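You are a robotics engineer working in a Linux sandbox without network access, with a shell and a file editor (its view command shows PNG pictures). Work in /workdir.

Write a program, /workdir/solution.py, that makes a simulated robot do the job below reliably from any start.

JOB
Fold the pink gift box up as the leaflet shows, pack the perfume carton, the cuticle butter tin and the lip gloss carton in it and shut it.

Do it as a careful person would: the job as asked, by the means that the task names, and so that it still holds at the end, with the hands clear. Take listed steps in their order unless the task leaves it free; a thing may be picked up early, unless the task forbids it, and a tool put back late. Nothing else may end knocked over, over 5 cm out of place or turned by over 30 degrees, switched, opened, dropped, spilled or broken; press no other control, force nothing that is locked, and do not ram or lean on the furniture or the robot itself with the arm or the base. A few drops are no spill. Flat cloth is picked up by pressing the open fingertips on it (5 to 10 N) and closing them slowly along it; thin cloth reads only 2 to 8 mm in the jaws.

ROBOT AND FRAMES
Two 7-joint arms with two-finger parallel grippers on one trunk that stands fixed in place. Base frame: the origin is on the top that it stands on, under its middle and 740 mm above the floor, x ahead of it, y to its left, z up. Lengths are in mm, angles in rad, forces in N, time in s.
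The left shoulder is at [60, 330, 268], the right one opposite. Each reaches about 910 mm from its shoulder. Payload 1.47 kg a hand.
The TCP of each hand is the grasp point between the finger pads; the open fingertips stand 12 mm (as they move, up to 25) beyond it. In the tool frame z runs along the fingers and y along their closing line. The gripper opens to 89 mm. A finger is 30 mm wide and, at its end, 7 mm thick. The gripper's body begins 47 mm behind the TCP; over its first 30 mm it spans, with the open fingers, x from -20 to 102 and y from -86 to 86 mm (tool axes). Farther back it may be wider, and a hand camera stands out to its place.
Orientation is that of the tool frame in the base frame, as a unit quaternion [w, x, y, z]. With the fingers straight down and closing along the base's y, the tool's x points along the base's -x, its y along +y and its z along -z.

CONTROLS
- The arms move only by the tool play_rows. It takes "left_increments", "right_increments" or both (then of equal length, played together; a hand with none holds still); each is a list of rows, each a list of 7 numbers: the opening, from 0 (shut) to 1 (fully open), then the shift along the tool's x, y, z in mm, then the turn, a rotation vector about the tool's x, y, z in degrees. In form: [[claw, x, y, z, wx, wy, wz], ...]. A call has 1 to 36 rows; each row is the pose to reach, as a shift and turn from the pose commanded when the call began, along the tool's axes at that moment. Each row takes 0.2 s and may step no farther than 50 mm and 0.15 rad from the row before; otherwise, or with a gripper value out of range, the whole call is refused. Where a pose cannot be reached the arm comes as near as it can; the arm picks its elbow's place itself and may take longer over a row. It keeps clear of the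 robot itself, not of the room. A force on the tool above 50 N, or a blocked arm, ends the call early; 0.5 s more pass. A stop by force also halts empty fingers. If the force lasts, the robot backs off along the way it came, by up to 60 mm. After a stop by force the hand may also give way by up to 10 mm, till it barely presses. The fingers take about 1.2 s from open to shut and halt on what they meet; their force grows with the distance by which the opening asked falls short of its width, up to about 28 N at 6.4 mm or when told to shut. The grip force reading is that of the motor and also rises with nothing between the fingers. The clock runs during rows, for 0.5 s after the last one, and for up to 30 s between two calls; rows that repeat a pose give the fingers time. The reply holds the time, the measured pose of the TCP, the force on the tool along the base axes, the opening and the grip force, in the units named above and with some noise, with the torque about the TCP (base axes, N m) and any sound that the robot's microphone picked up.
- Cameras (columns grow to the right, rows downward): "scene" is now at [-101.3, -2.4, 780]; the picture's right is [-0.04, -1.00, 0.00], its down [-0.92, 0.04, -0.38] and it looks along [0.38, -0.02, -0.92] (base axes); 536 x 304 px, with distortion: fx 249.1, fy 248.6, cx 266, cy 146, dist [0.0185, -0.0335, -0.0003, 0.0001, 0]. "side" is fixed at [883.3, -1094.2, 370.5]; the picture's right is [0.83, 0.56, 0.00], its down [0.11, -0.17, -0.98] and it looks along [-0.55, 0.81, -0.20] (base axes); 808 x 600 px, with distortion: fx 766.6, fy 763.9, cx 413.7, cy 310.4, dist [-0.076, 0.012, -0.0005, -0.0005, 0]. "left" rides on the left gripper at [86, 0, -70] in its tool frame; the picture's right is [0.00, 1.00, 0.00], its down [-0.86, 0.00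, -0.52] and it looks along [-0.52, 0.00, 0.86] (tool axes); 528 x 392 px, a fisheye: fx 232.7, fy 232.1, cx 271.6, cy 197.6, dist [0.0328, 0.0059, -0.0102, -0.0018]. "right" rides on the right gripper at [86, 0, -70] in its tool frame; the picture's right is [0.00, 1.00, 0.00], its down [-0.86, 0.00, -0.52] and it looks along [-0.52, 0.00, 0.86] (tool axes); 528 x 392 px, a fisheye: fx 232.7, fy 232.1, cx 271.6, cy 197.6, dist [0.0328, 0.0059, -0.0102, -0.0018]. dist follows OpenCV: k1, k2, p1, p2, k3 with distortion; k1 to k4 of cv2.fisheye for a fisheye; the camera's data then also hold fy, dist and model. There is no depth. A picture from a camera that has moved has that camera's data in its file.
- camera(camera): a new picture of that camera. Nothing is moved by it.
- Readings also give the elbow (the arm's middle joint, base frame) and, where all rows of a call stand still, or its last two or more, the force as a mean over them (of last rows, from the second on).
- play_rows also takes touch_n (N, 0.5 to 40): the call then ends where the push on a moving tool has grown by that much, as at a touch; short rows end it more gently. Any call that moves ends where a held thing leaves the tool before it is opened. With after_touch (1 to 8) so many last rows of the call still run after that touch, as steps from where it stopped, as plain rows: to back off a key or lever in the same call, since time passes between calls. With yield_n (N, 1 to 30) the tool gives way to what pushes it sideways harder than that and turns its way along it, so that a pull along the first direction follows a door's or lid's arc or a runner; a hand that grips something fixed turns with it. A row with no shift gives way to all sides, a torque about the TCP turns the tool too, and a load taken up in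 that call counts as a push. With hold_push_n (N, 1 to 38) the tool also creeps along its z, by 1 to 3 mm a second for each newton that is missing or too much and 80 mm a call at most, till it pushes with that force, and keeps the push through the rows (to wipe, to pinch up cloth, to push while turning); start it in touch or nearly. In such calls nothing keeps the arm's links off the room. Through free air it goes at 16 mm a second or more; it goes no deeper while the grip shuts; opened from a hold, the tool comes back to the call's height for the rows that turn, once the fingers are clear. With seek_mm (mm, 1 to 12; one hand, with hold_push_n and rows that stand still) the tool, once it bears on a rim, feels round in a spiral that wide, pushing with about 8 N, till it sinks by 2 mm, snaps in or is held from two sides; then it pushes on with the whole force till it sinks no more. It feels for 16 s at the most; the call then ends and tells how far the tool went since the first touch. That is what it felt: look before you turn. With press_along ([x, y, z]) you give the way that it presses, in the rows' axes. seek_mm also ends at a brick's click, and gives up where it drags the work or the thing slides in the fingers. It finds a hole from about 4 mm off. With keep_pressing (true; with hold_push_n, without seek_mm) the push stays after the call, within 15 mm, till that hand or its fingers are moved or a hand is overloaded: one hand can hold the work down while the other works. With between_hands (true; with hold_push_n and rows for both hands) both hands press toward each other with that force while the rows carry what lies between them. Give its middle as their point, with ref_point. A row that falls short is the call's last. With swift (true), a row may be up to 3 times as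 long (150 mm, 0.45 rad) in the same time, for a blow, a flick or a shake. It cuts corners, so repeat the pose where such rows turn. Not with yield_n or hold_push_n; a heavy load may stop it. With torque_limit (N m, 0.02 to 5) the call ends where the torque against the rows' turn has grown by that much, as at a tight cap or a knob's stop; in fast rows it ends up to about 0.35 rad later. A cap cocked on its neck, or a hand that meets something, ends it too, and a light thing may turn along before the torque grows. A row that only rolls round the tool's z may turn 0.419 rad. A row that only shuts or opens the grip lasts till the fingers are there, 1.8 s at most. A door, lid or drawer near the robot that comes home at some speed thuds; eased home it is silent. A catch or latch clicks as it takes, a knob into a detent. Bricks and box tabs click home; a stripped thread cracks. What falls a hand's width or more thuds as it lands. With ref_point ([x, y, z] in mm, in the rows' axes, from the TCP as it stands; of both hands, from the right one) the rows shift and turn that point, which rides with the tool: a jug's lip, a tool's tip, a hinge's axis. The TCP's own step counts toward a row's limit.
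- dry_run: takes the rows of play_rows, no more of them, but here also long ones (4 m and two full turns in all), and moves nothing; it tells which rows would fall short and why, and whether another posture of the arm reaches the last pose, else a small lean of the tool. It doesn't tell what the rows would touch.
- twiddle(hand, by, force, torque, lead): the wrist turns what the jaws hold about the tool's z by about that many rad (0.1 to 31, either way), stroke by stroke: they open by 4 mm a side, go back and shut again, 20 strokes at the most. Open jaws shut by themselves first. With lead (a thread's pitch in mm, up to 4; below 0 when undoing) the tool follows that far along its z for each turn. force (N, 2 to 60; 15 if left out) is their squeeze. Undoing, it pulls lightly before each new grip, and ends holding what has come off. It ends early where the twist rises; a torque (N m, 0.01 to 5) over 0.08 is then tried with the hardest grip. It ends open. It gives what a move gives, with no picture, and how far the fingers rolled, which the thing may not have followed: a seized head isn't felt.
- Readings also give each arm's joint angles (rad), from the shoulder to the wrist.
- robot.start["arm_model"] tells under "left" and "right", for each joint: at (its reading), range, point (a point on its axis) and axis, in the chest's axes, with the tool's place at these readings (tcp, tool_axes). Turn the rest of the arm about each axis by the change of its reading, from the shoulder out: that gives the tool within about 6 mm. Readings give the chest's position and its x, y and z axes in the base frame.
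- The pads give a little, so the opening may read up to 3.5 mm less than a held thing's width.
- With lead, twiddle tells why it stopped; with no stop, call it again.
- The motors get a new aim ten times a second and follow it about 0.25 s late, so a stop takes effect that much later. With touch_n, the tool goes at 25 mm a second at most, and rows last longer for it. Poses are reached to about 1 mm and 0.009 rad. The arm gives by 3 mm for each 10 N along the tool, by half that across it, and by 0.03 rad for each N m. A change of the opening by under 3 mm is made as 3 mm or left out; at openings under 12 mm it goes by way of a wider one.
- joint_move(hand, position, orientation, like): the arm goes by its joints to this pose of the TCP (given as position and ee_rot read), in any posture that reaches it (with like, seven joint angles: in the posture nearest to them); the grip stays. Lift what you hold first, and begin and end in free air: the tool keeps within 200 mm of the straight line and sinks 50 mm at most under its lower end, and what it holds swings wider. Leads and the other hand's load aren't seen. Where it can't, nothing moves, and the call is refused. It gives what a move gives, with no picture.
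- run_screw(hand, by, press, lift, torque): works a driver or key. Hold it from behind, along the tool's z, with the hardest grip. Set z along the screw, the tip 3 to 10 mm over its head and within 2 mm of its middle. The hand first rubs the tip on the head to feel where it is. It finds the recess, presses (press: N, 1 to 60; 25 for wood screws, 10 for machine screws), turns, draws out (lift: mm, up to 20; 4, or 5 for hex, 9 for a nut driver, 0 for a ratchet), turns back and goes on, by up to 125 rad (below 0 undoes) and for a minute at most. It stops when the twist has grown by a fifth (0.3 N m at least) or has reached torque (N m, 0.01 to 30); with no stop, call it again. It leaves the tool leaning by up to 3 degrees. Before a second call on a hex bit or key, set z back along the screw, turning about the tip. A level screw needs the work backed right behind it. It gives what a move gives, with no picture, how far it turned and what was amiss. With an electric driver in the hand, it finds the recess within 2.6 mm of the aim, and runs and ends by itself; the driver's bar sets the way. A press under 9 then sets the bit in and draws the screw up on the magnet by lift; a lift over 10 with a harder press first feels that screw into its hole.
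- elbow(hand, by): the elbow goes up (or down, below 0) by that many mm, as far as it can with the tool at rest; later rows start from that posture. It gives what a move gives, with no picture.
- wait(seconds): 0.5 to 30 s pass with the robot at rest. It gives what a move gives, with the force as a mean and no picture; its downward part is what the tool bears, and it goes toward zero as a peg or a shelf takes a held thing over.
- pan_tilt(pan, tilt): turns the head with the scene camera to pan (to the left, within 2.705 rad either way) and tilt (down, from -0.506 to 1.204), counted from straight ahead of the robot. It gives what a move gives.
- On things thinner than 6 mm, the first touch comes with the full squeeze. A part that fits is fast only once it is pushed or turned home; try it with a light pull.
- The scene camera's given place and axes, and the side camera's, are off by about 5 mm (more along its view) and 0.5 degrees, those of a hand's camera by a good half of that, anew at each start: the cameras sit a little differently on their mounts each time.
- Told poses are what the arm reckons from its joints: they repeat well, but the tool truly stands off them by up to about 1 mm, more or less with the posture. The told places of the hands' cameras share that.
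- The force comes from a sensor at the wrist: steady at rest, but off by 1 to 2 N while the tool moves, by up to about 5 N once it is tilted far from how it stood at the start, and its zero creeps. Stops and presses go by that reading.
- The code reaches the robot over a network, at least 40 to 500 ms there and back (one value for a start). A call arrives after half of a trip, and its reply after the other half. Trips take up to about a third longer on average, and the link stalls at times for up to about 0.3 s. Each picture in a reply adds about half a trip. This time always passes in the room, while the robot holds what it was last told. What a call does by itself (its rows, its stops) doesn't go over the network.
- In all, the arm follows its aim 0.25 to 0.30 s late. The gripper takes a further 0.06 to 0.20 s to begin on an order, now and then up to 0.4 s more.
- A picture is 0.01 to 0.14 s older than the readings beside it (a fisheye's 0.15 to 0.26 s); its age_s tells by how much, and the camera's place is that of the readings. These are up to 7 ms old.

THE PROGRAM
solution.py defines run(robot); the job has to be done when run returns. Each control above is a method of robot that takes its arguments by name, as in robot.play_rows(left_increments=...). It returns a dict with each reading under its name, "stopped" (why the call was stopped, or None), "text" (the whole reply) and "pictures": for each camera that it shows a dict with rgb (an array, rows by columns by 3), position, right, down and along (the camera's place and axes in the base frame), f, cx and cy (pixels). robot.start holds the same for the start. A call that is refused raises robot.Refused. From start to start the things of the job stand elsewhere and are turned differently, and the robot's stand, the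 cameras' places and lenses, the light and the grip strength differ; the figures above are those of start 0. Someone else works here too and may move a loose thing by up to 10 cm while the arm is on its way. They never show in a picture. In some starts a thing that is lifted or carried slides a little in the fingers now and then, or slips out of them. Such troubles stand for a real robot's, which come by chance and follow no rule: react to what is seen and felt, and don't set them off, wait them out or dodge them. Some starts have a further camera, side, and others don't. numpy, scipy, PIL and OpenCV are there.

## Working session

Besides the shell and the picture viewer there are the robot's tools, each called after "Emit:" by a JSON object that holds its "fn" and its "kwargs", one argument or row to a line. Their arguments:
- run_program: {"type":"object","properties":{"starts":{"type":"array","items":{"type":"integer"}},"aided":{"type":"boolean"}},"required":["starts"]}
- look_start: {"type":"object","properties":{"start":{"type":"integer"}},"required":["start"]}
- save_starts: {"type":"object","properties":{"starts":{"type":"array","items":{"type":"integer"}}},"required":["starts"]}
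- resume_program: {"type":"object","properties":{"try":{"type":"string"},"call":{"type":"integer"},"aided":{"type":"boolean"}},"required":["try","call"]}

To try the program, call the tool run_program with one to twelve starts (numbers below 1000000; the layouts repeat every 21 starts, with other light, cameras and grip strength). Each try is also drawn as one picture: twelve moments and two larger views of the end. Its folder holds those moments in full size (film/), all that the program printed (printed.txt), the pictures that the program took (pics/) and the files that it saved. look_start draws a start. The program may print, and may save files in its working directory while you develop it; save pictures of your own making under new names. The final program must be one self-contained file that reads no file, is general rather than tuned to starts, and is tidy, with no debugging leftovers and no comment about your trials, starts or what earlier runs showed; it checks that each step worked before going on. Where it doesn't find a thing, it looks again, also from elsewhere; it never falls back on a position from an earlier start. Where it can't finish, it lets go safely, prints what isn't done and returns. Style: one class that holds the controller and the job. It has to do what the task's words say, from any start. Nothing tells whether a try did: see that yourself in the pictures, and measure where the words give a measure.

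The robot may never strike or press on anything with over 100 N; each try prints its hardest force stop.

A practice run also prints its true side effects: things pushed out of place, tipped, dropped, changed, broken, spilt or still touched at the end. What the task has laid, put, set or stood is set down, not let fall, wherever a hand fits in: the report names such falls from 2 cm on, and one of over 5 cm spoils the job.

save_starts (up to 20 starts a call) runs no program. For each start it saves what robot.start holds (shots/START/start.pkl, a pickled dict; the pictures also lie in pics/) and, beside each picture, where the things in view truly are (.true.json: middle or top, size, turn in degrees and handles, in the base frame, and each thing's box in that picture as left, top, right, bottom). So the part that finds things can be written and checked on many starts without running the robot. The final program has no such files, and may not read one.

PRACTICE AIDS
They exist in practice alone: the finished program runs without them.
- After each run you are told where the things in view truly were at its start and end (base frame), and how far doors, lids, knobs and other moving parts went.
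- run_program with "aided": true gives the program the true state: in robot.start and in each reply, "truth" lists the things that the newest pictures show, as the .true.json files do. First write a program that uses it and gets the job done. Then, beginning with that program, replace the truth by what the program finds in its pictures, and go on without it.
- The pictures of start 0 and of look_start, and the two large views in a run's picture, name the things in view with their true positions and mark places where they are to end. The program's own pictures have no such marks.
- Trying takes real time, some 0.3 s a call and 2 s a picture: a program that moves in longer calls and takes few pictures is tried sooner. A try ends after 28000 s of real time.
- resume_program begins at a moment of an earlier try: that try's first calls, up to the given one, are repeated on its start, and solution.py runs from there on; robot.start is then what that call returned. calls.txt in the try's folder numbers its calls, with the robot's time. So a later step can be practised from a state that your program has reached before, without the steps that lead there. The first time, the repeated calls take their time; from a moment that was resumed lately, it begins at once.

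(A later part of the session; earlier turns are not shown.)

```bash
cd /workdir; cat src/e_job.py | head -420
```

```text
    # ---- Ways of touching the card

    @staticmethod
    def at_edge(hinge, out, radius, angle, lag=0., lean=0., kink=0.):
        """Shut fingers with their narrow side behind a flap's edge, and their tips `lag` past that edge."""
        out = np.array([*out, 0.])
        edge = np.array([*hinge, CARD / 2]) + radius * (out * cos(angle) + Z * sin(angle))
        slope = min(lean, 90 - angle - kink)
        point = edge - lag * (out * sin(slope) + Z * cos(slope)) + (out * sin(angle) - Z * cos(angle)) * CARD / 2
        point[2] = max(point[2], 2.5 + 30 * sin(lean))
        return tip_at(point, aim(out, out * lean), x=-15)

    def behind(self, panel, spot, R, folds):
        """Shut fingers against the outer face of a panel, at a spot (u, v) of the flat blank."""
        turned, shift = panel_frames({**self.folds, **folds})[panel]
        normal = np.clip(-4 * R.T @ turned[:, 2], -1, 1)
        return tip_at(turned @ [*spot, 0] + shift, R, x=-15 * normal[0], y=-11 * normal[1])

    def prepare(self, ways, shapes=()):
        """Bring the box to a place where one of the ways can be done. Returns that way and the working hand."""
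        flat, planner = self.folds['front'] < 60, None
        for attempt in range(30 if flat else 6):
            (cost,), (choice,) = self.rate(ways, shapes, self.place[None])
            self.note('plan', cost, choice[1], self.place, choice[0].get('tag'))
            limit = cost - .6 - attempt * (.05 if flat else .4)
            if limit < .2:
                return choice
            planner = planner or (self.slide_plan if flat else self.carry_plan)(ways, shapes)
            move = planner(limit)
            if move is None:
                break
            move()
            self.look()
        if move or cost > CEILING:
            raise Blocked('the box does not come to a place where the hands can work on it')
        return choice

    def carry(self, number, path):
        """Slide the box along a path of places in one of the grips on its front wall."""
        hand, hold = self.wall_grips[0][number]
        poses = [placed(hold, place) for place in path]
        self.tried.update([hand, number])
        self.travel(hand, backed(poses[0], 50), [*poses, backed(poses[-1], 50)], self.card(0, path[::2]))
        self.tried.subtract([hand, number])
        self.confirm(hand)
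        self.take_wall(hand, hold)
        self.move(hand, *(placed(hold._replace(o=0), place) for place in path[1:]), step=20, rest=1)
        self.place = path[-1]
        self.grip(hand, hold.o)
        self.withdraw(hand, 50)

    def drag(self, spots, shift, twist):
        """Press the open fingertips on one of the spots of the flat blank, and shift or twist it. It lags behind."""
        parts, options = np.linspace(0, 1, 5), []
        for hand, spot, roll in itertools.product(HANDS, spots, range(0, 360, 180 if twist else 45)):
            ways, turns = ((parts - (1 - share) / 2) / share for share in (DRAG_SHARE, TWIST_SHARE))
            places = spread(spot[None], self.place) + np.outer(ways, shift) + np.outer(self.place[2] + roll + turns * twist, Z)
            poses = placed(tip_at(Z * CARD, aim(X), OPEN), places)
            cost = max(self.stroke_cost(hand, backed(poses, height)) for height in (0, 60))
            cost += shortfall(self.off_edges(poses.p).min(), 60, 15) + 2 * self.tried[hand]
            cost += np.linalg.norm(poses.p[0] - self.goal[hand].p) / 2000 + (1 - poses.R[0, :, 0] @ self.goal[hand].R[:, 0]) / 10
            options.append((cost, hand, spot, [Pose(p, R, OPEN) for p, R in zip(poses.p, poses.R)]))
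        options = sorted(options, key=lambda option: option[0])
        cost, hand, spot, poses = min((option for option in options[:5] if option[0] < options[0][0] + 3),
                                      key=lambda option: option[0] + self.route(option[1], backed(option[3][0], 60), None, 2)[1] / 2)
        self.note('plan', 'drag', cost, hand, spot, shift, twist)
        self.tried[hand] += 1
        self.travel(hand, shifted(poses[0], Z * 60), poses)
        self.tried[hand] -= 1
        self.move(hand, shifted(poses[0], Z * 10), rest=1)
        self.touch(hand, -Z * 18)
        self.move(hand, self.goal[hand], rest=3, hold_push_n=10)
        self.place = slid(self.place, spot, shift, twist)
        self.move(hand, *(shifted(pose, self.goal[hand].p - poses[0].p) for pose in poses[1:]), step=7, hold_push_n=10)
        self.withdraw(hand, 150 if self.arm_cost(hand, backed(self.goal[hand], 150))[0] < cost + 1 else 60)

    def slide_leaflet(self, target):
        """Grip the leaflet by its top edge and take it to another place, just off the table and a little way back from the box."""
        path = np.vstack([self.leaflet, np.linspace(self.leaflet, target, 5) + turn(Z, self.table[2]) @ Y * 15, target])
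        options = []
        for hand, along, side, lean in itertools.product(HANDS, range(-150, 151, 25), (1, -1), (0, 15, 30)):
            tip = turn(X, SLOPE) @ [along, LEAFLET[1] - 38, -1]
            grip = tip_at(tip, turn(X, SLOPE - 90) @ aim(side * X, (-side * lean, 0)))._replace(o=OPEN)
            cost = max(self.stroke_cost(hand, placed(grip, path), 'leaflet'),
                       self.stroke_cost(hand, placed(shifted(grip, Z * 90), path[[0, -1]])))
            options.append((cost + (along / 120) ** 2 + (lean / 40) ** 2, hand, grip))
        cost, hand, grip = min(options, key=lambda option: option[0])
        self.note('plan', 'leaflet', cost, hand, grip.p, grip.R[:, 0], target)
        if cost > CEILING:
            raise Blocked('the leaflet is out of reach')
        poses = [placed(grip, place) for place in path]
        outline = np.vstack([rim(BOARD, lying(0, SLOPE)(place))[::4] for place in path])
        self.travel(hand, shifted(poses[0], Z * 90), poses, np.c_[outline, np.zeros(len(outline))])
        zero = self.force(hand)
        self.busy.add(hand)
        if self.move(hand, poses[0], step=12, touch_n=3):
            raise Blocked('the fingers did not come down over the leaflet')
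        self.move(hand, *(poses[0]._replace(o=opening) for opening in np.linspace(40, 0, 9)), rest=2)
        self.note('gripped', self.measured(hand).o, self.force(hand) - zero)
        if not .5 < self.measured(hand).o < 10:
            raise Blocked('the leaflet is not between the fingers')
        if self.move(hand, *(shifted(pose, Z * 6)._replace(o=0) for pose in poses), step=5, touch_n=12):
            raise Blocked('something is in the way of the leaflet')
        self.leaflet = target
        self.note('slid', self.measured(hand).o, self.force(hand) - zero)
        self.move(hand, poses[-1]._replace(o=0), step=2, rest=2)
        self.note('stood', self.measured(hand).o, self.force(hand) - zero)
        self.grip(hand, OPEN)
        self.move(hand, shifted(poses[-1], Z * 90), step=20, rest=1)
        self.settle(hand)
        self.busy.discard(hand)

    def confirm(self, hand):
        """Check from where a hand is that nobody has moved the box since the last look."""
        state = self.box_state()
        fit = self.fit([self.view(hand)], BLANK, box_frames, 'pink', state, np.r_[3, 3, 1.5, np.full(len(CREASES), 1.5)])
        self.note('confirm', hand, fit)
        moved = fit.count > 30 and (fit.share < .3 or np.linalg.norm((fit.state - state)[:3] * [1, 1, 2]) > 7)
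        if moved and self.tried['alarm'] < 2:  # After two looks that found it in place, this one picture is the one at fault.
            self.tried['alarm'] += 1
            raise Blocked('the box is not where it was')

    def take_places(self, hand, start, hold, force=0):
        """Bring one hand to where its work starts. The other one presses on the box with `force`, or else grips it."""
        holder = OTHER[hand]
        above = {hand: placed(start, self.place), holder: placed(backed(hold, 75), self.place)}
        first = max(HANDS, key=lambda h: self.route(h, above[h], above[OTHER[h]], 0)[1] + .5 * (h == holder))
        self.travel(first, above[first], [placed(hold, self.place)] * (first == holder))
        self.busy.add(first)
        if first == hand:
            self.travel(holder, above[holder])
        self.confirm(holder)
        if force:
            self.follow(holder, [backed(shifted(hold, Z * 14), 20), shifted(hold, Z * 14)], rest=1)
            self.press(holder, force)
        else:
            self.take_wall(holder, hold)
        if first == holder:
            self.travel(hand, above[hand])
        self.busy.discard(hand)

    def take_wall(self, hand, hold):
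        self.follow(hand, [backed(hold, 42)])
        self.approach(hand, hold, 'front', 'back')
        self.grip(hand, 0)
        self.busy.add(hand)

    def approach(self, hand, pose, *creases):
        """Go to a pose of the box frame. Nothing is in the way unless one of these creases is not at its angle."""
        if self.follow(hand, [pose], step=12, touch_n=7):
            self.expect(dict.fromkeys(creases, (None, 25)))
            raise Blocked(f'something is in the way of the {hand} hand')

    def let_up(self, hand):
        self.anchor = None
        if self.reading[hand + '_gripper_force'] > 15 and self.measured(hand).o > 1:
            self.grip(hand, 34)
        self.settle(hand)
        self.withdraw(hand)

    def lift_edge(self, hand, hinge, out, radius, top, push):
        """Raise a flat flap by friction: push on its edge and swing the fingertip up round its crease.

        Returns whether the flap is still felt at the top of the swing.
        """
        outward = turn(Z, self.place[2]) @ [*out, 0]
        self.follow(hand, [shifted(self.at_edge(hinge, out, radius + 7, 0), Z * 3)], rest=2)
        zero = self.force(hand)
        self.touch(hand, -Z * 12, 2)
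        level, give = self.goal[hand], self.give(hand)
        wanted = outward * (push + 1) + Z * 3
        self.move(hand, shifted(level, -outward * 7 - Z * .5), shifted(level, -outward * 7 - .7 * give @ wanted),
                  step=5, rest=1)
        self.load(hand, wanted, zero)
        start = shifted(self.goal[hand], give @ (Z * 3 + outward * push))
        rays = [outward * cos(angle) + Z * sin(angle) for angle in np.linspace(0, top, 7)[1:]]
        self.move(hand, *(shifted(start, (ray - outward) * radius - give @ ray * push) for ray in rays), rest=2)
        return (self.force(hand) - zero) @ outward > 2.5

    # ---- The steps of the leaflet

    def fold_front(self):
        ways = []
        for side, camera in itertools.product((1, -1), (X, -X)):
            sweep = [self.at_edge((-side * 30, -54), -Y[:2], 61, angle, 15) for angle in range(14, 151, 8)]
            flick = self.at_edge((side * 50, -54), -Y[:2], 70, 0)
            ways.append(dict(side=side, sweep=sweep, work=[flick, sweep[0], sweep[9], sweep[-1]], tag=(side, camera),
                             hold=tip_at((side * 58, 22, CARD), aim(camera, (side * 22, 8)))))
        way, hand = self.prepare(ways, [{'front': 90}])
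        self.take_places(hand, shifted(way['work'][0], Z * 50), way['hold'], 25)
        flat = self.folds['front'] < 10
        self.expect({'front': (86, 10), **{('front ear', side): (-8, 8) for side in (1, -1)}})
        if flat and not self.lift_edge(hand, (way['side'] * 50, -54), -Y[:2], 63, 42, 11):
            raise Blocked('the front wall slipped off the fingertip')
        clear = shifted(self.at_edge((way['side'] * 50, -54), -Y[:2], 78, 0), Z * 3)
        sweep = way['sweep']
        self.follow(hand, [shifted(clear, Z * 35), clear, clear, shifted(sweep[0], -Y * 14), *sweep], rest=1)
        self.note('pushed')
        self.wait(8)
        self.follow(hand, [*sweep[:8:-1], shifted(sweep[9], -Y * 25), shifted(sweep[9], -Y * 25 + Z * 50)])
        self.let_up(OTHER[hand])

    def lift_tuck(self):
        ways = [dict(u=u, work=[self.at_edge((u, 221.4), Y[:2], 63, angle) for angle in (0, 50)], tag=(u, camera, lean),
                     hold=tip_at((u, 168, CARD), aim(camera, (lean, -18))))
                for u in (-45, 45) for camera in (X, -X, -Y) for lean in (-15, 15)]
        way, hand = self.prepare(ways)
        self.take_places(hand, shifted(way['work'][0], Z * 50), way['hold'], 25)
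        self.expect({'tuck': (24, 10)})
        self.lift_edge(hand, (way['u'], 221.4), Y[:2], 56.6, 52, 11)
        self.wait(3)
        self.follow(hand, [shifted(way['work'][1], Y * 35), shifted(way['work'][1], Y * 35 + Z * 30)])
        self.let_up(OTHER[hand])

    def fold_back(self):
        """Swing the back wall up by the tuck flap's edge, then push it on over by the lid."""
        ways = []
        for side, u, (spot, lean) in itertools.product((1, -1), (0, 55), ((155, 25), (203, 6))):
            hinge = (side * u, 54)
            up = [self.at_edge(hinge, Y[:2], 218, angle, 16, np.interp(angle, (20, 70), (25, 0)), 22)
                  for angle in range(6, 115, 6)]
            over = [self.at_edge(hinge, Y[:2], np.interp(angle, (90, 125, 144), (167, 135, 120)), angle, 28,
                                 np.interp(angle, (55, 105), (25, 0))) for angle in range(42, 145, 6)]
            ways.append(dict(work=[shifted(up[0], Y * 16), *up, *over], up=up, over=over, tag=(side, u, spot),
                             hold=tip_at((side * spot, 0, CARD), aim(side * X, (side * lean, 0)), OPEN)))
        way, hand = self.prepare(ways, [{'back': 45}, {'back': 90}, {'back': 135}])
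        up, over = way['up'], way['over']
        self.take_places(hand, shifted(way['work'][0], Z * 50), way['hold'], 22)
        low = self.folds['back'] < 50
        self.expect({'back': (80, 10), 'lid': (0, 8), 'tuck': (None, 8),
                     **{(part, side): (None, 6) for part in ('back ear', 'wing') for side in (1, -1)}})
        if low:
            self.follow(hand, [way['work'][0]] * 4 + [up[0], *up], step=25)  # It pauses, so as not to cut the corner.
            self.note('up')
            self.wait(5)
            self.follow(hand, [*up[:7:-1], shifted(up[7], Y * 15)], step=25)
        self.follow(hand, over, step=25)
        self.note('over')
        self.wait(8)
        self.follow(hand, [*over[:4:-1], shifted(over[5], Y * 20 + Z * 10), shifted(over[5], Y * 20 + Z * 90)], step=25)
        self.let_up(OTHER[hand])

    @staticmethod
    def far_holds(side):
        """Grips on the front wall, away from one side."""
        return [tip_at((-side * 50, -54, 34), aim(-side * X, (-side * lean, 0)), 34.) for lean in (5, 17)]

    def fold_ear(self, side, wall):
        """Turn an ear in, past square, so that it springs back to nearly square. `wall` is -1 in front, 1 behind."""
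        ear = ('back ear' if wall > 0 else 'front ear', side)
        R = aim((side, -.36), (side * 42, -24)) if wall > 0 else aim(side * X, (side * 20, 0))
        sweep = [self.behind(ear, (side * 123, wall * (86 if wall > 0 else 80)), R, {ear: angle})
                 for angle in np.linspace(self.folds[ear] - 27, 144, 13)]
        sweep[0] = shifted(sweep[0], [side * 6, 8 * (wall > 0), 0])
        entry = shifted(sweep[0], [side * 45, 0, 30])
        back = [pose for pose in sweep[::-1] if side * (pose.p + pose.R[:, 2] * 25)[0] < 118][:6]
        way, hand = self.prepare([dict(work=[entry, *sweep], hold=hold) for hold in self.far_holds(side)])
        self.take_places(hand, entry, way['hold'])
        self.approach(hand, sweep[0], ear)
        self.expect({ear: (82, 10), PANELS[ear][0]: (None, 6), **({('wing', side): (None, 8), 'lid': (None, 4)} if wall > 0 else {})})
        self.follow(hand, sweep[1:], step=20)
        self.note('ear')
        self.wait(8)
        self.follow(hand, back, step=20)
        self.withdraw(hand, 70)
        self.let_up(OTHER[hand])

    def lift_side(self, side):
        """Bend the end of a side flap up, so that a finger can get under it."""
        out = side * X[:2]
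        work = [self.at_edge((side * 160, -12), out, radius, angle) for radius, angle in ((72, 0), (65, 60))]
        way, hand = self.prepare([dict(work=work, hold=hold) for hold in self.far_holds(side)])
        self.take_places(hand, shifted(work[0], Z * 50), way['hold'])
        self.expect({('outer', side): (None, 4), ('top', side): (3, 3), ('inner', side): (25, 10)})
        self.lift_edge(hand, (side * 160, -12), out, 65, 60, 8)
        self.wait(4)
        self.follow(hand, [shifted(work[1], side * X * 45), shifted(work[1], side * X * 45 + Z * 40)], step=25)
        self.let_up(OTHER[hand])

    def tip_lid_back(self):
        """Bend the lid back, so that it leaves room over the box."""
        ways = []
        for side in (1, -1):
            sweep = [self.at_edge((side * 55, 54), -Y[:2], 154, angle, 16) for angle in range(58, 131, 8)]
            sweep = [shifted(pose, Z * 63) for pose in sweep]
            ways += [dict(work=[shifted(sweep[0], Z * 60), *sweep], hold=hold) for hold in self.far_holds(side)]
        way, hand = self.prepare(ways, [{'lid': -40}])
        self.take_places(hand, way['work'][0], way['hold'])
        self.expect({'lid': (-14, 10), 'tuck': (None, 6)})
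        self.follow(hand, way['work'][1:], step=25)
        self.note('lid')
        self.wait(6)
        self.follow(hand, way['work'][::-1], step=30)
        self.let_up(OTHER[hand])

    @staticmethod
    def over_side(side, u, z, lean, opening=0.):
        """The hand across a side wall, leaning outward, with the edge of its inner finger's pad at (u, z)."""
        R = aim(-Y, (side * lean, -11))
        return tip_at((side * u, -10, z), R, opening, y=-np.sign(side * R[0, 1]) * opening / 2)

    def caging(self, side):
        """Poses in which the fingers close loosely round a side flap's inner wall, stand the flap up and let it sink back."""
        def along(outer, lean, opening, depth=22):
            out, across = np.array([sin(lean), cos(lean)]), np.array([-cos(lean), sin(lean)])
            crease = [93.3, CARD / 2] + 63 * np.array([cos(outer), sin(outer)]) + 7 * unit(out + 2 * np.array([cos(outer), sin(outer)]))
            return self.over_side(side, *crease + depth * out + (opening - 3.5) * across, lean, opening)
        entry = [self.over_side(side, u, z, 44, 46.) for u, z in ((217, 82), (217, 43), (172, 43))]
        return (entry + [along(0, 44, opening) for opening in (46., 40., 34., 28., 22., 16., 11., 7.)]
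                + [along(outer, 44 - outer / 2, 7.) for outer in range(12, 85, 12)]
                + [along(64, 14, 7.), along(45, 25, 7.), along(45, 25, 14.), along(45, 25, 14., 90)])

    def raising(self, side, outer):
        """Poses in which shut fingers push a half-raised side flap upright and come to stand on its ridge."""
        keys = []
        for angle in np.linspace(outer, 78, 4):
            turned, shift = panel_frames({('outer', side): angle, ('top', side): 10, ('inner', side): 35})['inner', side]
            u, _, z = turned @ [side * 171, 0, -6] + shift
            keys.append((side * u, z, np.interp(angle, (40, 78), (44, 18))))
        keys[:0] = [(keys[0][0] + out, keys[0][1] + up, keys[0][2]) for out, up in ((70, 20), (60, -15), (22, -15))]
        return [self.over_side(side, *key) for key in keys + [(91, 81, 18), (87, 76, 15)]]

    def rolling(self, side, outer):
        """Poses in which one finger stands the outer wall up and the other one rolls the inner wall down behind it."""
        keys = [(93.3 + 48 * cos(angle) + 1.5 - 60, 1.5 + 48 * sin(angle) + 60, 45, 85) for angle in np.linspace(outer - 14, 90, 5)]
        keys += [(55, 82, 38, 51), (72, 70, 28, 26), (76, 61, 18, 21), (71, 53, 8, 25), (65, 41, 0, 31), (61, 28, 0, 35),
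                 (62, 17, 0, 34), (67, 11, 0, 29), (76, 11, 0, 20), (84.8, 11, 0, 10)]
        poses = [self.over_side(side, *key) for key in keys]
        return [backed(poses[0], 55), *poses]

    def ear_hold(self, side):
        """A grip on a back ear."""
        lean = 90 - self.folds['back']
        return tip_at([side * 90, 54, CARD / 2] + turn(X, -lean) @ [0, -37, 24], aim(-Y, (0, lean - 22)), 44.)

    def clamp(self, hand, side):
        """From now on, reckon the box's place from a hand that grips one of its sides."""
        def pads():
            return backed(self.measured(hand), -15).p

        def place():
            yaw = self.place[2] + wrap(2 * (heading(self.measured(hand).R[:, 1]) - self.place[2])) / 2
            return np.r_[(pads() - turn(Z, yaw) @ spot)[:2], yaw]
        spot = [side * 90, self.local(pads(), self.place)[1], 0]
        self.anchor = place

    def square_walls(self, hand, side, hold):
        """Swing the back wall upright by the gripped ear. Then grip the tips of both ears and press the box down.

        The ears are gripped so high above the floor that both walls stand square once the fingertips reach it.
        """
        hinge, swing = np.array([0, 54, CARD / 2]), turn(X, 89 - self.folds['back'])
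        self.follow(hand, [Pose(hinge + swing @ (hold.p - hinge), swing @ hold.R, 0)], step=4, rest=3)
        self.note('nudged', self.measured(hand).o)
        self.grip(hand, hold.o)
        height = (13, 11.7, 14.3)[self.tried['ears'] % 3]
        self.follow(hand, [tip_at((side * 90, 2.5, height), aim(-Y, (0, -14)), hold.o)], rest=1)
        self.note('between')
        self.grip(hand, 0)
        gripped = self.measured(hand)
        if not 1.5 < gripped.o < 6:
            raise Blocked('the ears are not between the fingers')
        self.tried['ears'] += 1
        self.clamp(hand, side)
        self.move(hand, self.goal[hand], rest=16, hold_push_n=27, keep_pressing=True, press_along=(-Z @ gripped.R).tolist())
        self.note('square', self.measured(hand).p[2] - reach(0), self.measured(hand).p - gripped.p)

    def roll_side(self, side):
        """Stand a side flap up, crease its ridge, roll it in over the ears and press its tabs home.

        The crease under the ridge is stiffer than the one beyond it, so it only bends when the ridge itself is pressed.
        """
        outer = self.folds['outer', side]
        creased = side in self.creased and outer > 30
        caging = self.caging(side) if outer < 30 else []
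        raising = [] if creased else self.raising(side, 44 if caging else outer)
        rolling = self.rolling(side, outer if creased else 50)
        hold = tip_at((-side * 90, 0, 34), aim(-Y, (0, -14)), 40.) if self.locked else self.ear_hold(-side)
        way, hand = self.prepare([dict(work=caging + raising + rolling, hold=hold)])
        self.take_places(hand, way['work'][0], way['hold'])
        self.expect({'front': (None, 5), 'back': (None, 8), 'lid': (None, 5), ('outer', side): (55, 20), ('top', side): (50, 20),
                     ('inner', side): (30, 20), **{(ear, end): (None, 5) for ear in ('front ear', 'back ear') for end in (1, -1)}})
        if self.locked:
            self.clamp(OTHER[hand], -side)
        else:
            self.square_walls(OTHER[hand], -side, hold)
        clicks = self.clicks
        if caging:
            self.follow(hand, caging, step=12)
            self.note('caged')
        if not creased:
            self.follow(hand, raising[:2], step=20)
            zero, felt = self.force(hand), []
            self.follow(hand, raising[2:], step=12)
            self.note('raised')
            sag = self.give(hand) @ turn(Z, self.place[2]) @ [side * .3, 0, 1]
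            for u, z, lean, force in ((86, 73, 15, 8), (85, 71, 13, 14), (83, 68, 6, 18), (81, 65, 0, 14)):
                self.move(hand, shifted(placed(self.over_side(side, u, z, lean), self.place), -sag * force), step=2, rest=1)
                self.note('ridge', self.local(self.measured(hand).p + self.measured(hand).R[:, 2] * reach(0), self.place))
                felt.append(self.force(hand)[2] - zero[2])
            if max(felt) < 4:
                raise Blocked('the side flap did not come up')
            self.wait(6)
            if self.measured(hand).p[2] - reach(0) > 67:
                raise Blocked('the ridge of the side flap rests on a wall')
            self.creased.add(side)
            self.follow(hand, [self.over_side(side, 100, 95, 20), self.over_side(side, 150, 135, 40)], step=20)
            self.note('off')
            self.follow(hand, rolling[:1], rest=3)
        zero = self.force(hand)
        self.follow(hand, rolling[1:], step=5, rest=1)
        self.note('rolled')
        self.grip(hand, 0)
        self.note('shut', self.reading[hand + '_opening'])
        self.load(hand, np.zeros(3), zero)
        self.note('centred', self.reading[hand + '_opening'], self.local(self.measured(hand).p + self.measured(hand).R[:, 2] * reach(0), self.place))
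        if not 6.5 < self.measured(hand).o < 13:
            raise Blocked('the side walls did not close over the ears')
        self.move(hand, *[self.goal[hand]._replace(o=opening) for opening in (13, 13, 13, 20)], rest=1)
        self.note('open')
```

```bash
cd /workdir; sed -n '421,$p' src/e_job.py; cat src/a_c_class.py src/b_move.py
```

```text
        self.move(hand, backed(self.goal[hand], 70), step=20)
        ridge = self.over_side(side, 88.5, 76, 0)
        self.follow(hand, [ridge], rest=5)
        self.note('above')
        self.press(hand, 28)
        self.note('pressed')
        if self.clicks > clicks:
            self.lock(side)
        self.withdraw(hand, 70)
        self.let_up(OTHER[hand])

    def lock(self, side):
        """Note that a side's tabs have clicked home, which holds its walls and ears square."""
        self.locked.add(side)
        for name, angle in ((('outer', side), 92), (('top', side), 92), (('inner', side), 86), (('front ear', side), 90),
                            (('back ear', side), 90), ('front', 89), ('back', 89)):
            self.folds[name], self.doubts[name] = angle, 2

    @staticmethod
    def grasp(present, pitch, tilt=0):
        """The hand on a present, in a frame under its middle with x along its length."""
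        return tip_at((0, 0, 3.5 + 15 * sin(pitch)), aim(X, (pitch, tilt)), present.width)

    def way_in(self, present, pitch, side):
        """Poses of the box frame that take a present down into the box, the camera toward the front."""
        grasp, tip, poses = self.grasp(present, pitch), max(pitch - 21, 0), []
        for u, v, height, tilt, twist in present.way:
            R = turn(Y, -tilt * np.sign(u) * side) @ turn(Z, twist * side - 90) @ turn(Y, -tip)
            height += CARD + present.width / 2 * sin(tilt) + present.length / 2 * sin(tip)
            poses.append(Pose([side * u, v, height] + R @ grasp.p, R @ grasp.R, 0))
        return poses

    def pick_plan(self, name, hand, pitch):
        """Cost of the best grip of one hand on a present, and that grip in the present's frame."""
        present, place = PRESENTS[name], self.presents[name]
        angles = grid(np.arange(0, 360, 15 if present.length == present.width else 180), (0, -7, 7, -13, 13))
        options = [placed(shifted(self.grasp(present, pitch, tilt), Z * 4)._replace(o=present.width + 16), (0, 0, by))
                   for by, tilt, _ in angles]
        grips = self.stack([placed(option, place) for option in options])
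        cost, balls = self.arm_cost(hand, grips, 'tray')
        cost = np.maximum(cost, self.arm_cost(hand, backed(grips, 100))[0]) + (angles[:, 1] / 11) ** 2
        if self.lies_within(name, 0):
            cost += shortfall(self.gap(balls, self.card(0)), 0, 5)
        fingers = grips.p[:, None] + grid((-15, 0, 15), np.array([-1, 1]) * (present.width / 2 + 14)) @ np.swapaxes(grips.R, 1, 2)
        for other in set(self.presents) - {name}:
            beyond = abs(self.local(fingers, self.presents[other])[..., :2]) - np.array(PRESENTS[other][:2]) / 2
            cost += shortfall(beyond.max(-1).min(-1), 8, 8)
        return cost.min(), options[cost.argmin()]

    def pick_up(self, name, hand, grip, then):
        """Check from just above a present that it is still there, feel for what it lies on, grip it and lift it."""
        planned = self.presents[name]
        self.travel(hand, placed(backed(grip, 100), planned), [placed(grip, planned), *then])
        there = self.sight(name, self.view(hand), planned, 15)
        self.hints[name] = seen = self.presents.pop(name)
        if not there:
            raise Blocked(f'the {name} is not where it was')
        grip = placed(grip, np.r_[seen[:2], planned[2] + wrap(2 * (seen[2] - planned[2])) / 2])
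        self.move(hand, backed(grip, 35), rest=1)
        if not self.move(hand, grip, shifted(grip, -Z * 12), step=3, touch_n=3) or self.goal[hand].p[2] > grip.p[2] + 6:
            raise Blocked(f'the fingers did not come down beside the {name}')
        self.move(hand, shifted(self.goal[hand], Z * 3.5), rest=1)
        self.picked = (hand, self.goal[hand])
        self.busy.add(hand)
        self.grip(hand, 0)
        self.note('grip', self.reading[hand + '_opening'], self.picked[1].p - grip.p)
        self.move(hand, shifted(self.goal[hand], Z * 15), shifted(backed(self.goal[hand], 40), Z * 15), step=15, rest=2)
        self.check_grip(hand)

    def check_grip(self, hand):
        if self.measured(hand).o < 10:
            self.picked = None
            raise Blocked('the present is not between the fingers')

    def set_down(self, hand):
        """Lower the present until it is borne, and let go of it."""
        self.move(hand, shifted(self.goal[hand], -Z * 16), step=1.5, touch_n=3)
        self.note('down', self.local(self.goal[hand].p, self.place), self.reading[hand + '_opening'])
        self.grip(hand, self.measured(hand).o + 6)
        self.picked = None
        self.withdraw(hand, 90)

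    def pack(self, name):
        present, ways = PRESENTS[name], []
        for pitch, side in itertools.product((12, 21, 30), self.packing_sides):
            extra = {hand: self.pick_plan(name, hand, pitch)[0] + pitch / 100 for hand in HANDS}
            work = [pose._replace(o=present.width) for pose in self.way_in(present, pitch, side)]
            ways.append(dict(work=work, extra=extra, pitch=pitch, side=side, tag=(pitch, side, extra)))
        way, hand = self.prepare(ways) if not self.lies_within(name, 0) else self.rate(ways, (), self.place[None])[1][0]
        poses = self.way_in(present, way['pitch'], way['side'])
        self.pick_up(name, hand, self.pick_plan(name, hand, way['pitch'])[1], [placed(pose, self.place) for pose in poses])
        self.travel(hand, placed(poses[0], self.place))
        self.check_grip(hand)
        self.confirm(hand)
        # A touch well down in the box is the floor or another present. Higher up, it is the rim.
        if self.follow(hand, poses[1:], step=12, touch_n=7) and self.goal[hand].p[2] > poses[-1].p[2] + 32:
            raise Blocked(f'the {name} does not go into the box')
        self.packing_sides = (way['side'],)
        self.hints[name] = np.r_[self.goal[hand].p[:2], self.place[2] + 90]
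        self.set_down(hand)

    def lies_within(self, name, margin):
        """Whether a present is in the box, so far from the front and the side walls."""
        outline = self.local(rim(present_shape(PRESENTS[name])[0], lying()(self.presents[name])), self.place)
        return abs(outline[:, 0]).max() < 89 - margin and -56 + margin < outline[:, 1].min() and outline[:, 1].max() < 62

    def crease_tuck(self):
        """Press the tuck flap's edge down toward the lid's hinge, so that the flap folds and the lid stays."""
        ways = []
        for side, camera in itertools.product((1, -1), (-Y, Y)):
            sweep = []
            for angle in np.linspace(self.folds['tuck'], 146, 12):
                lid = np.interp(angle, (self.folds['tuck'], 90), (self.folds['lid'], -20))
                turned, shift = panel_frames({**self.folds, 'lid': lid, 'tuck': angle})['tuck']
                edge, face = np.array([(0, 278, 1.5), (0, 261.4, 0)]) @ turned.T + shift
                sweep.append(tip_at((side * 45, edge[1] + 1.6, max(edge[2], face[2]) + .5), aim(camera)))
            ways += [dict(work=[shifted(sweep[0], Z * 25), *sweep], hold=hold) for hold in self.far_holds(side)]
        way, hand = self.prepare(ways, [{'lid': -30}])
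        self.take_places(hand, way['work'][0], way['hold'])
        self.expect({'tuck': (88, 10), 'lid': (None, 8)})
        self.follow(hand, way['work'][1:], step=12)
        self.note('tuck')
        self.wait(8)
        self.follow(hand, way['work'][:2:-1], step=30)
        self.let_up(OTHER[hand])

    def fold_wing(self, side):
        """Turn a wing of the lid in as far as it goes, so that it springs back to nearly square."""
        wing, sweep = ('wing', side), []
        for angle in np.linspace(self.folds[wing] - 28, 156, 13):
            part = np.clip((angle - 10) / 134, 0, 1)
            R = aim((side, -.6 * part), (side * (40 - 10 * part), 18 - 43 * part))
            sweep.append(self.behind(wing, (side * 120, 158), R, {wing: angle}))
        entry = shifted(sweep[0], [side * 30, 15, 40])
        way, hand = self.prepare([dict(work=[entry, *sweep], hold=hold) for hold in self.far_holds(side)])
        self.take_places(hand, entry, way['hold'])
        self.approach(hand, sweep[0], wing, 'lid')
        self.expect({wing: (89, 10), 'lid': (None, 5), 'tuck': (None, 5)})
        self.follow(hand, sweep[1:], step=20)
        self.note('wing')
        self.wait(8)
        self.follow(hand, sweep[:4:-1], step=20)
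        self.withdraw(hand, 70)
        self.let_up(OTHER[hand])

    def shut_lid(self):
        """Straddle the lid's upper crease: one finger brings the lid down and the other steers the tuck flap in."""
        keys = ((self.folds['lid'] - 7, 18, 78), (0, 20, 78), (18, 20, 78), (30, 20, 76), (36, 21, 66), (42, 26, (92, 32)),
                (46, 30, (102, 34)), (50, 34, (110, 36)), (54, 38, (111, 38)), (58, 42, (110, 38)), (62, 42, (108, 35)),
                (66, 42, (104, 30)), (71, 39, 54), (76, 34, 58), (83, 26, 60), (91, 16, 60))
        ways = []
        for side in (1, -1):
            sweep = []
            for lid, behind, tuck in keys:
                steered = isinstance(tuck, tuple)
                frames = panel_frames({**self.folds, 'back': 90, 'lid': lid, 'tuck': tuck[0] if steered else 88})
                rear = frames['lid'][0] @ [-side * 15, 221.4 - behind, 0] + frames['lid'][1]
                front = frames['tuck'][0] @ [-side * 15, 221.4 + tuck[1], 0] + frames['tuck'][1] if steered else rear - Y * tuck
                across = rear - front
                R = aim(-side * X, (0, -np.degrees(np.arctan2(across[2], across[1]))))
                sweep.append(tip_at((rear + front) / 2, R, np.linalg.norm(across)))
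            ways += [dict(work=[shifted(sweep[0], Z * 45), *sweep], tag=(side, v),
                          hold=tip_at((side * 102, v, 62.5), aim(side * X, (side * 25, 0)))) for v in (-10,)]
        way, hand = self.prepare(ways)
        self.take_places(hand, way['work'][0], way['hold'], 20)
        self.approach(hand, way['work'][1], 'lid', 'tuck')
        self.expect({'lid': (90, 10), 'tuck': (90, 8), **{('wing', side): (None, 5) for side in (1, -1)}})
        for k, pose in enumerate(way['work'][2:]):
            self.follow(hand, [pose], step=8, rest=1)
            self.note('shut', keys[k + 1][0], self.reading[hand + '_gripper_force'])
        self.wait(4)
        self.withdraw(hand, 50)
        self.note('released')
        self.let_up(OTHER[hand])

    def press_lid(self):
        """Press the lid's front edge home."""
        way, hand = self.prepare([dict(work=[tip_at((0, -38, 100), aim(camera)), tip_at((0, -38, 62), aim(camera))])
                                  for camera in (X, -X, Y, -Y)])
        self.travel(hand, placed(shifted(way['work'][0], Z * 20), self.place))
        self.confirm(hand)
        self.expect({'lid': (91, 8)})
        self.follow(hand, way['work'], step=8, touch_n=12)
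        self.move(hand, self.goal[hand], rest=8, hold_push_n=12)
        self.note('pressed', self.measured(hand).p[2] - reach(0))
        self.tried['home'] += self.measured(hand).p[2] - reach(0) < 66
        self.withdraw(hand, 70)

    # ---- The job

    def let_go(self):
        """Bring both hands clear, the one that holds the box last. A present in the hand goes back where it lay."""
        if self.picked:
            hand, pose = self.picked
            with contextlib.suppress(Blocked):
                self.withdraw(hand, 50)
                self.busy.add(hand)
                self.travel(hand, shifted(backed(pose, 40), Z * 25)._replace(o=0))
                self.move(hand, shifted(pose, Z * 8)._replace(o=0), step=12, touch_n=5)
                self.set_down(hand)
        loaded = set(self.picked[:1] if self.picked else ())
        for hand in sorted(set(HANDS) - loaded, key=lambda hand: hand in self.busy):
            with contextlib.suppress(Blocked):
                if self.measured(hand).p[2] < 230 or hand in self.busy:
                    self.let_up(hand)
        self.busy = loaded

    def ensure(self, what, done, step, *arguments):
        """Do a step, and look, until it is done."""
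        self.shunned, self.tried = [], Counter()
        for _ in range(5):
            if done():
                return
            self.note('step', what)
            try:
                step(*arguments)
            except Blocked as trouble:
                print(f'Trying again to {what}: {trouble}')
                self.shunned.append(self.place)
                self.let_go()
            self.look()
        if not done():
            raise Failed(f'could not {what}')

    def bend(self, what, crease, angle, step, *arguments):
        self.ensure(what, lambda: self.folds[crease] > angle, step, *arguments)

    def stand_leaflet(self, what, place):
        self.ensure(what, lambda: np.linalg.norm((self.locate_leaflet() - place) * [1, 1, 2]) < 18, self.slide_leaflet, place)

    def make_room(self):
        """If the leaflet stands where both hands have to work, it waits at the table's end until the box is shut."""
        if self.off_leaflet(WORKPLACE, self.leaflet) < 150:
            tray = self.local(spread(grid((-.5, .5), (-.5, .5)) * [*TRAY, 0], self.tray), self.table)
            end = -np.sign(self.local(WORKPLACE, self.table)[0]) * (TABLE[0] - LEAFLET[0] - 130) / 2
            place = np.r_[spread(np.array([end, max(55, tray[:, 1].max() + 35), 0]), self.table)[0, :2], self.table[2]]
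            self.way_home = np.linspace(place, self.leaflet, 4)[1:]
            self.stand_leaflet('move the leaflet aside', place)

    def tidy_up(self):
        if len(self.way_home):
            self.stand_leaflet('put the leaflet back', self.way_home[-1])

    def fold_tray(self):
        self.bend('fold the front wall up', 'front', 74, self.fold_front)
        self.bend('bend the tuck flap', 'tuck', 14, self.lift_tuck)
        self.bend('fold the back wall up', 'back', 72, self.fold_back)
        for side, (wall, ear) in itertools.product((1, -1), ((-1, 'front ear'), (1, 'back ear'))):
            self.bend(f'turn a {ear} in', (ear, side), 68, self.fold_ear, side, wall)
        for side in (-1, 1):
            self.ensure('bend a side flap', lambda: sum(self.folds[part, side] for part in ('outer', 'top', 'inner')) > 18,
                        self.lift_side, side)
            self.ensure('roll a side wall in', lambda: side in self.locked, self.roll_side, side)
            self.ensure('tip the lid back', lambda: self.folds['lid'] < -7, self.tip_lid_back)

    def pack_presents(self):
        def packed(name):
            if name not in self.presents:
                self.locate(name)
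            return self.lies_within(name, 8)  # The lid's flaps need room along the walls.
        for _ in range(2):  # The second time round shows whether packing one has shoved another.
            for name in PRESENTS:
                self.ensure(f'pack the {name}', functools.partial(packed, name), self.pack, name)
            self.presents, self.hints = {}, dict.fromkeys(PRESENTS, self.place)

    def fold_lid(self):
        self.bend('fold the tuck flap', 'tuck', 76, self.crease_tuck)
        for side in (1, -1):
            self.bend('fold a wing of the lid', ('wing', side), 82, self.fold_wing, side)
        self.reserved = self.way_home
        self.bend('bring the lid down', 'lid', 66, self.shut_lid)
        self.ensure('press the lid home', lambda: self.tried['home'] and self.folds['lid'] > 80, self.press_lid)

    def work(self):
        stages = [('find the things', self.survey), ('make room', self.make_room), ('fold the box up', self.fold_tray),
                  ('pack the presents', self.pack_presents), ('shut the box', self.fold_lid), ('tidy up', self.tidy_up)]
        try:
            while stages:
                stages[0][1]()
                stages.pop(0)
        except (Failed, Blocked) as trouble:
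            print(f'Stopped: {trouble}. Not done: {", ".join(what for what, _ in stages)}.')
            self.let_go()
        else:
            print('The box is folded, packed and shut.')


def run(robot):
    Packer(robot).work()
class Packer:
    def __init__(self, robot):
        self.robot = robot
        self.reading = robot.start
        self.goal = {hand: self.measured(hand) for hand in HANDS}
        self.busy = set()  # hands that hold something
        self.folds = dict.fromkeys(PANELS, 0.)
        self.place = self.table = self.leaflet = self.tray = None
        self.way_home = []  # places through which the leaflet goes back to where it stood, once it has been moved
        self.reserved = []  # places of the leaflet that the box has to keep off
        self.presents, self.hints = {}, {}  # name -> where it has been seen, and where it should be once it has been handled
        self.picked = None  # the hand that has a present, and the pose in which it took it
        self.packing_sides = (1, -1)
        self.creased, self.locked = set(), set()  # sides whose ridge has been bent, and whose tabs are home
        self.clicks = 0
        self.anchor = None  # tells the box's place from the pose of a hand that has clamped it
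        self.shunned = []  # places of the box where the present step has gone wrong
        self.tried = Counter()  # how often in that step a hand or a grip has been tried in vain
        self.caution = 0  # further room to leave round the arms, once one of them has brushed something
        self.doubts = {}  # crease -> by how much its angle may be off until the next look
        self.mounts = np.zeros(6 * len(CAMERAS))  # shift and turn of each camera on its mount
        self.mount_doubt = np.diag(np.repeat([3, .4, 3, .4, 6, .6], 3) ** 2)
        self.lenses = {}  # each hand's camera in the frame of its tool
        for hand in HANDS:
            view, tool = self.view(hand, robot.start['pictures'][hand]), self.goal[hand]
            self.lenses[hand] = {**view, 'position': (view['told'] - tool.p) @ tool.R, 'axes': tool.R.T @ view['axes']}

    # ---- Moving the hands

    def measured(self, hand):
        w, x, y, z = self.reading[hand + '_ee_rot']
        return Pose(np.array(self.reading[hand + '_position']), Rotation.from_quat([x, y, z, w]).as_matrix(),
                    min(self.reading[hand + '_opening'], OPEN))

    def force(self, hand):
        return np.array(self.reading[hand + '_wrist_force'])

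    def call(self, control, **arguments):
        try:
            reply = getattr(self.robot, control)(**arguments)
        except self.robot.Refused as refusal:
            raise Blocked(str(refusal))
        if 'left_position' in reply:
            self.reading = reply
        self.clicks += str(reply.get('heard')).count('click')
        self.caution = min(self.caution + 5 * ('leant on' in reply['text']), 20)
        return reply

    def wait(self, seconds):
        self.call('wait', seconds=seconds)

    def move(self, hand, *poses, step=40., rest=0, **options):
        """Go through poses of the base frame. Returns why the move stopped early, or None."""
        rows, last = [], self.goal[hand]
        for pose in poses:
            swing = Rotation.from_matrix(last.R.T @ pose.R).as_rotvec()
            count = int(np.ceil(max(np.linalg.norm(pose.p - last.p) / step, np.linalg.norm(swing) / .13, 1e-3)))
            rows += [Pose(last.p + (pose.p - last.p) * part, last.R @ Rotation.from_rotvec(swing * part).as_matrix(),
                          pose.o) for part in np.arange(1, count + 1) / count]
            last = pose
        rows += [last] * rest
        while rows:
            stopped, done = self.play(hand, rows[:36], options)
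            if stopped and 'held thing' not in stopped:
                return stopped
            rows = rows[done:]
            if stopped and rows:
                return self.move(hand, *rows, step=step, **options)
        return None

    def play(self, hand, rows, options):
        """Play one call's rows and keep track of the pose that the arm is then commanded to."""
        start = self.goal[hand]
        increments = [[row.o / OPEN, *start.R.T @ (row.p - start.p),
                       *np.degrees(Rotation.from_matrix(start.R.T @ row.R).as_rotvec())] for row in rows]
        reply = self.call('play_rows', **{hand + '_increments': np.array(increments).tolist()}, **options)
        stopped, now = reply['stopped'], self.measured(hand)
        short = 'out of reach' in reply['text']
        touched = bool(stopped) and 'as much as was asked' in stopped
        row = re.match(r'stopped in row (\d+)', stopped or '')
        if touched and row and 'hold_push_n' not in options:
            before, after = ([start] + rows)[int(row[1]) - 1:int(row[1]) + 1]
            way = unit(after.p - before.p)
            self.goal[hand] = after._replace(p=before.p + way * ((now.p - before.p) @ way))
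        elif stopped or short:
            self.goal[hand] = now._replace(o=rows[int(row[1]) - 1].o if row else rows[-1].o)
        else:
            self.goal[hand] = rows[-1]._replace(p=now.p) if 'hold_push_n' in options else rows[-1]
        if short or stopped and not touched and 'held thing' not in stopped:
            raise Blocked(stopped or f'the {hand} hand fell short')
        return stopped, int(row[1]) if row else len(rows)

    def settle(self, hand):
        """In free air the commanded pose is taken to be the measured one, so that small errors do not add up."""
        self.goal[hand] = self.measured(hand)._replace(o=self.goal[hand].o)

    def grip(self, hand, opening):
        self.move(hand, self.goal[hand]._replace(o=opening), rest=1)

    def follow(self, hand, poses, **options):
        """Go through poses of the box frame."""
        if self.anchor:
            self.place = self.anchor()
        return self.move(hand, *(placed(pose, self.place) for pose in poses), **options)

    def touch(self, hand, way, force=2.5):
        """Move slowly by `way` until the hand touches something."""
        if not self.move(hand, shifted(self.goal[hand], way), step=1.5, touch_n=force):
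            raise Blocked(f'the {hand} hand found nothing to touch')

    def give(self, hand):
        """Matrix that turns a force on the tool into the distance by which the arm gives."""
        out = unit((self.goal[hand].p - SHOULDER[hand]) * [1, 1, 0])
        axes = np.column_stack([out, cross(Z, out), Z])
        return axes @ np.linalg.inv([[1.9, 0, -1], [0, 1.9, 0], [-1, 0, 2.8]]) @ axes.T

    def load(self, hand, wanted, zero):
        """Press on what the hand touches until the force on it is `wanted` more than `zero`."""
        for _ in range(3):
            missing = wanted + zero - self.force(hand)
            if np.linalg.norm(missing) < 2:
                break
            self.move(hand, shifted(self.goal[hand], -.85 * self.give(hand) @ missing), step=4, rest=1)

    def press(self, hand, force):
        """Come down on what is under the fingertips and keep pressing on it."""
        self.touch(hand, -Z * 18)
        way = unit(-self.give(hand) @ Z)
        self.busy.add(hand)
        self.move(hand, self.goal[hand], rest=10, hold_push_n=float(force * -way[2]), keep_pressing=True,
                  press_along=(self.goal[hand].R.T @ way).tolist())

    def withdraw(self, hand, distance=75.):
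        """Draw the hand back along its fingers."""
        self.move(hand, backed(self.goal[hand], distance), rest=1)
        self.settle(hand)
        self.busy.discard(hand)

    def travel(self, hand, pose, then=(), cargo=()):
        """Go through free air to a pose of the base frame.

        The other hand, if it is free, first makes room for that way, for the poses that follow and for the balls
        `cargo` round what they will move.
        """
        other = OTHER[hand]
        for last in (False, True):
            clear = other in self.busy
            if not clear:
                arms = self.posture(hand, self.stack([pose, *then, *self.route(hand, pose, None, 3)[0]]))[0]
                needed = np.vstack([*arms[:1 + len(then)], *cargo])
                if min(self.gap(balls, self.arm(other)) for balls in (needed, *arms)) < 75:
                    self.stand_aside(other, needed, np.vstack(arms))
                clear = self.gap(arms[:1 + len(then)], self.arm(other)).min() > 25
            route, cost = self.route(hand, pose, self.measured(other)) if clear else (None, np.inf)
            if last or cost < 4:
                return self.fly(hand, route, cost)
            # The arms are in each other's way, so this one backs off first.
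            self.stand_aside(hand, *[self.arm(other)] * 2, shun=self.measured(other).p)

    def square_up(self, hand):
        """The upper arm's roll drifts from move to move. Bring it back to the posture that the planner reckons with."""
        joints = np.array(self.reading[hand + '_joint angles'])
        if abs(joints[2]) > .3 and self.arm_cost(hand, self.measured(hand))[0] < 3:
            joints[[0, 2]] += np.array([1, -1]) * joints[2]
            with contextlib.suppress(Blocked):
                self.call('joint_move', hand=hand, position=self.reading[hand + '_position'],
                          orientation=self.reading[hand + '_ee_rot'], like=joints.tolist())
            self.settle(hand)
            self.note('square', hand, joints, self.reading[hand + '_joint angles'])

    def fly(self, hand, route, cost):
        self.note('plan', 'route', hand, float(cost))
        if cost > 9:
            raise Blocked(f'there is no free way for the {hand} hand')
        self.move(hand, *route, step=25 if self.picked else 45, rest=1)
        self.settle(hand)
        self.square_up(hand)
        if np.linalg.norm(self.goal[hand].p - route[-1].p) > .7:
            self.move(hand, route[-1], rest=1)
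            self.settle(hand)
```

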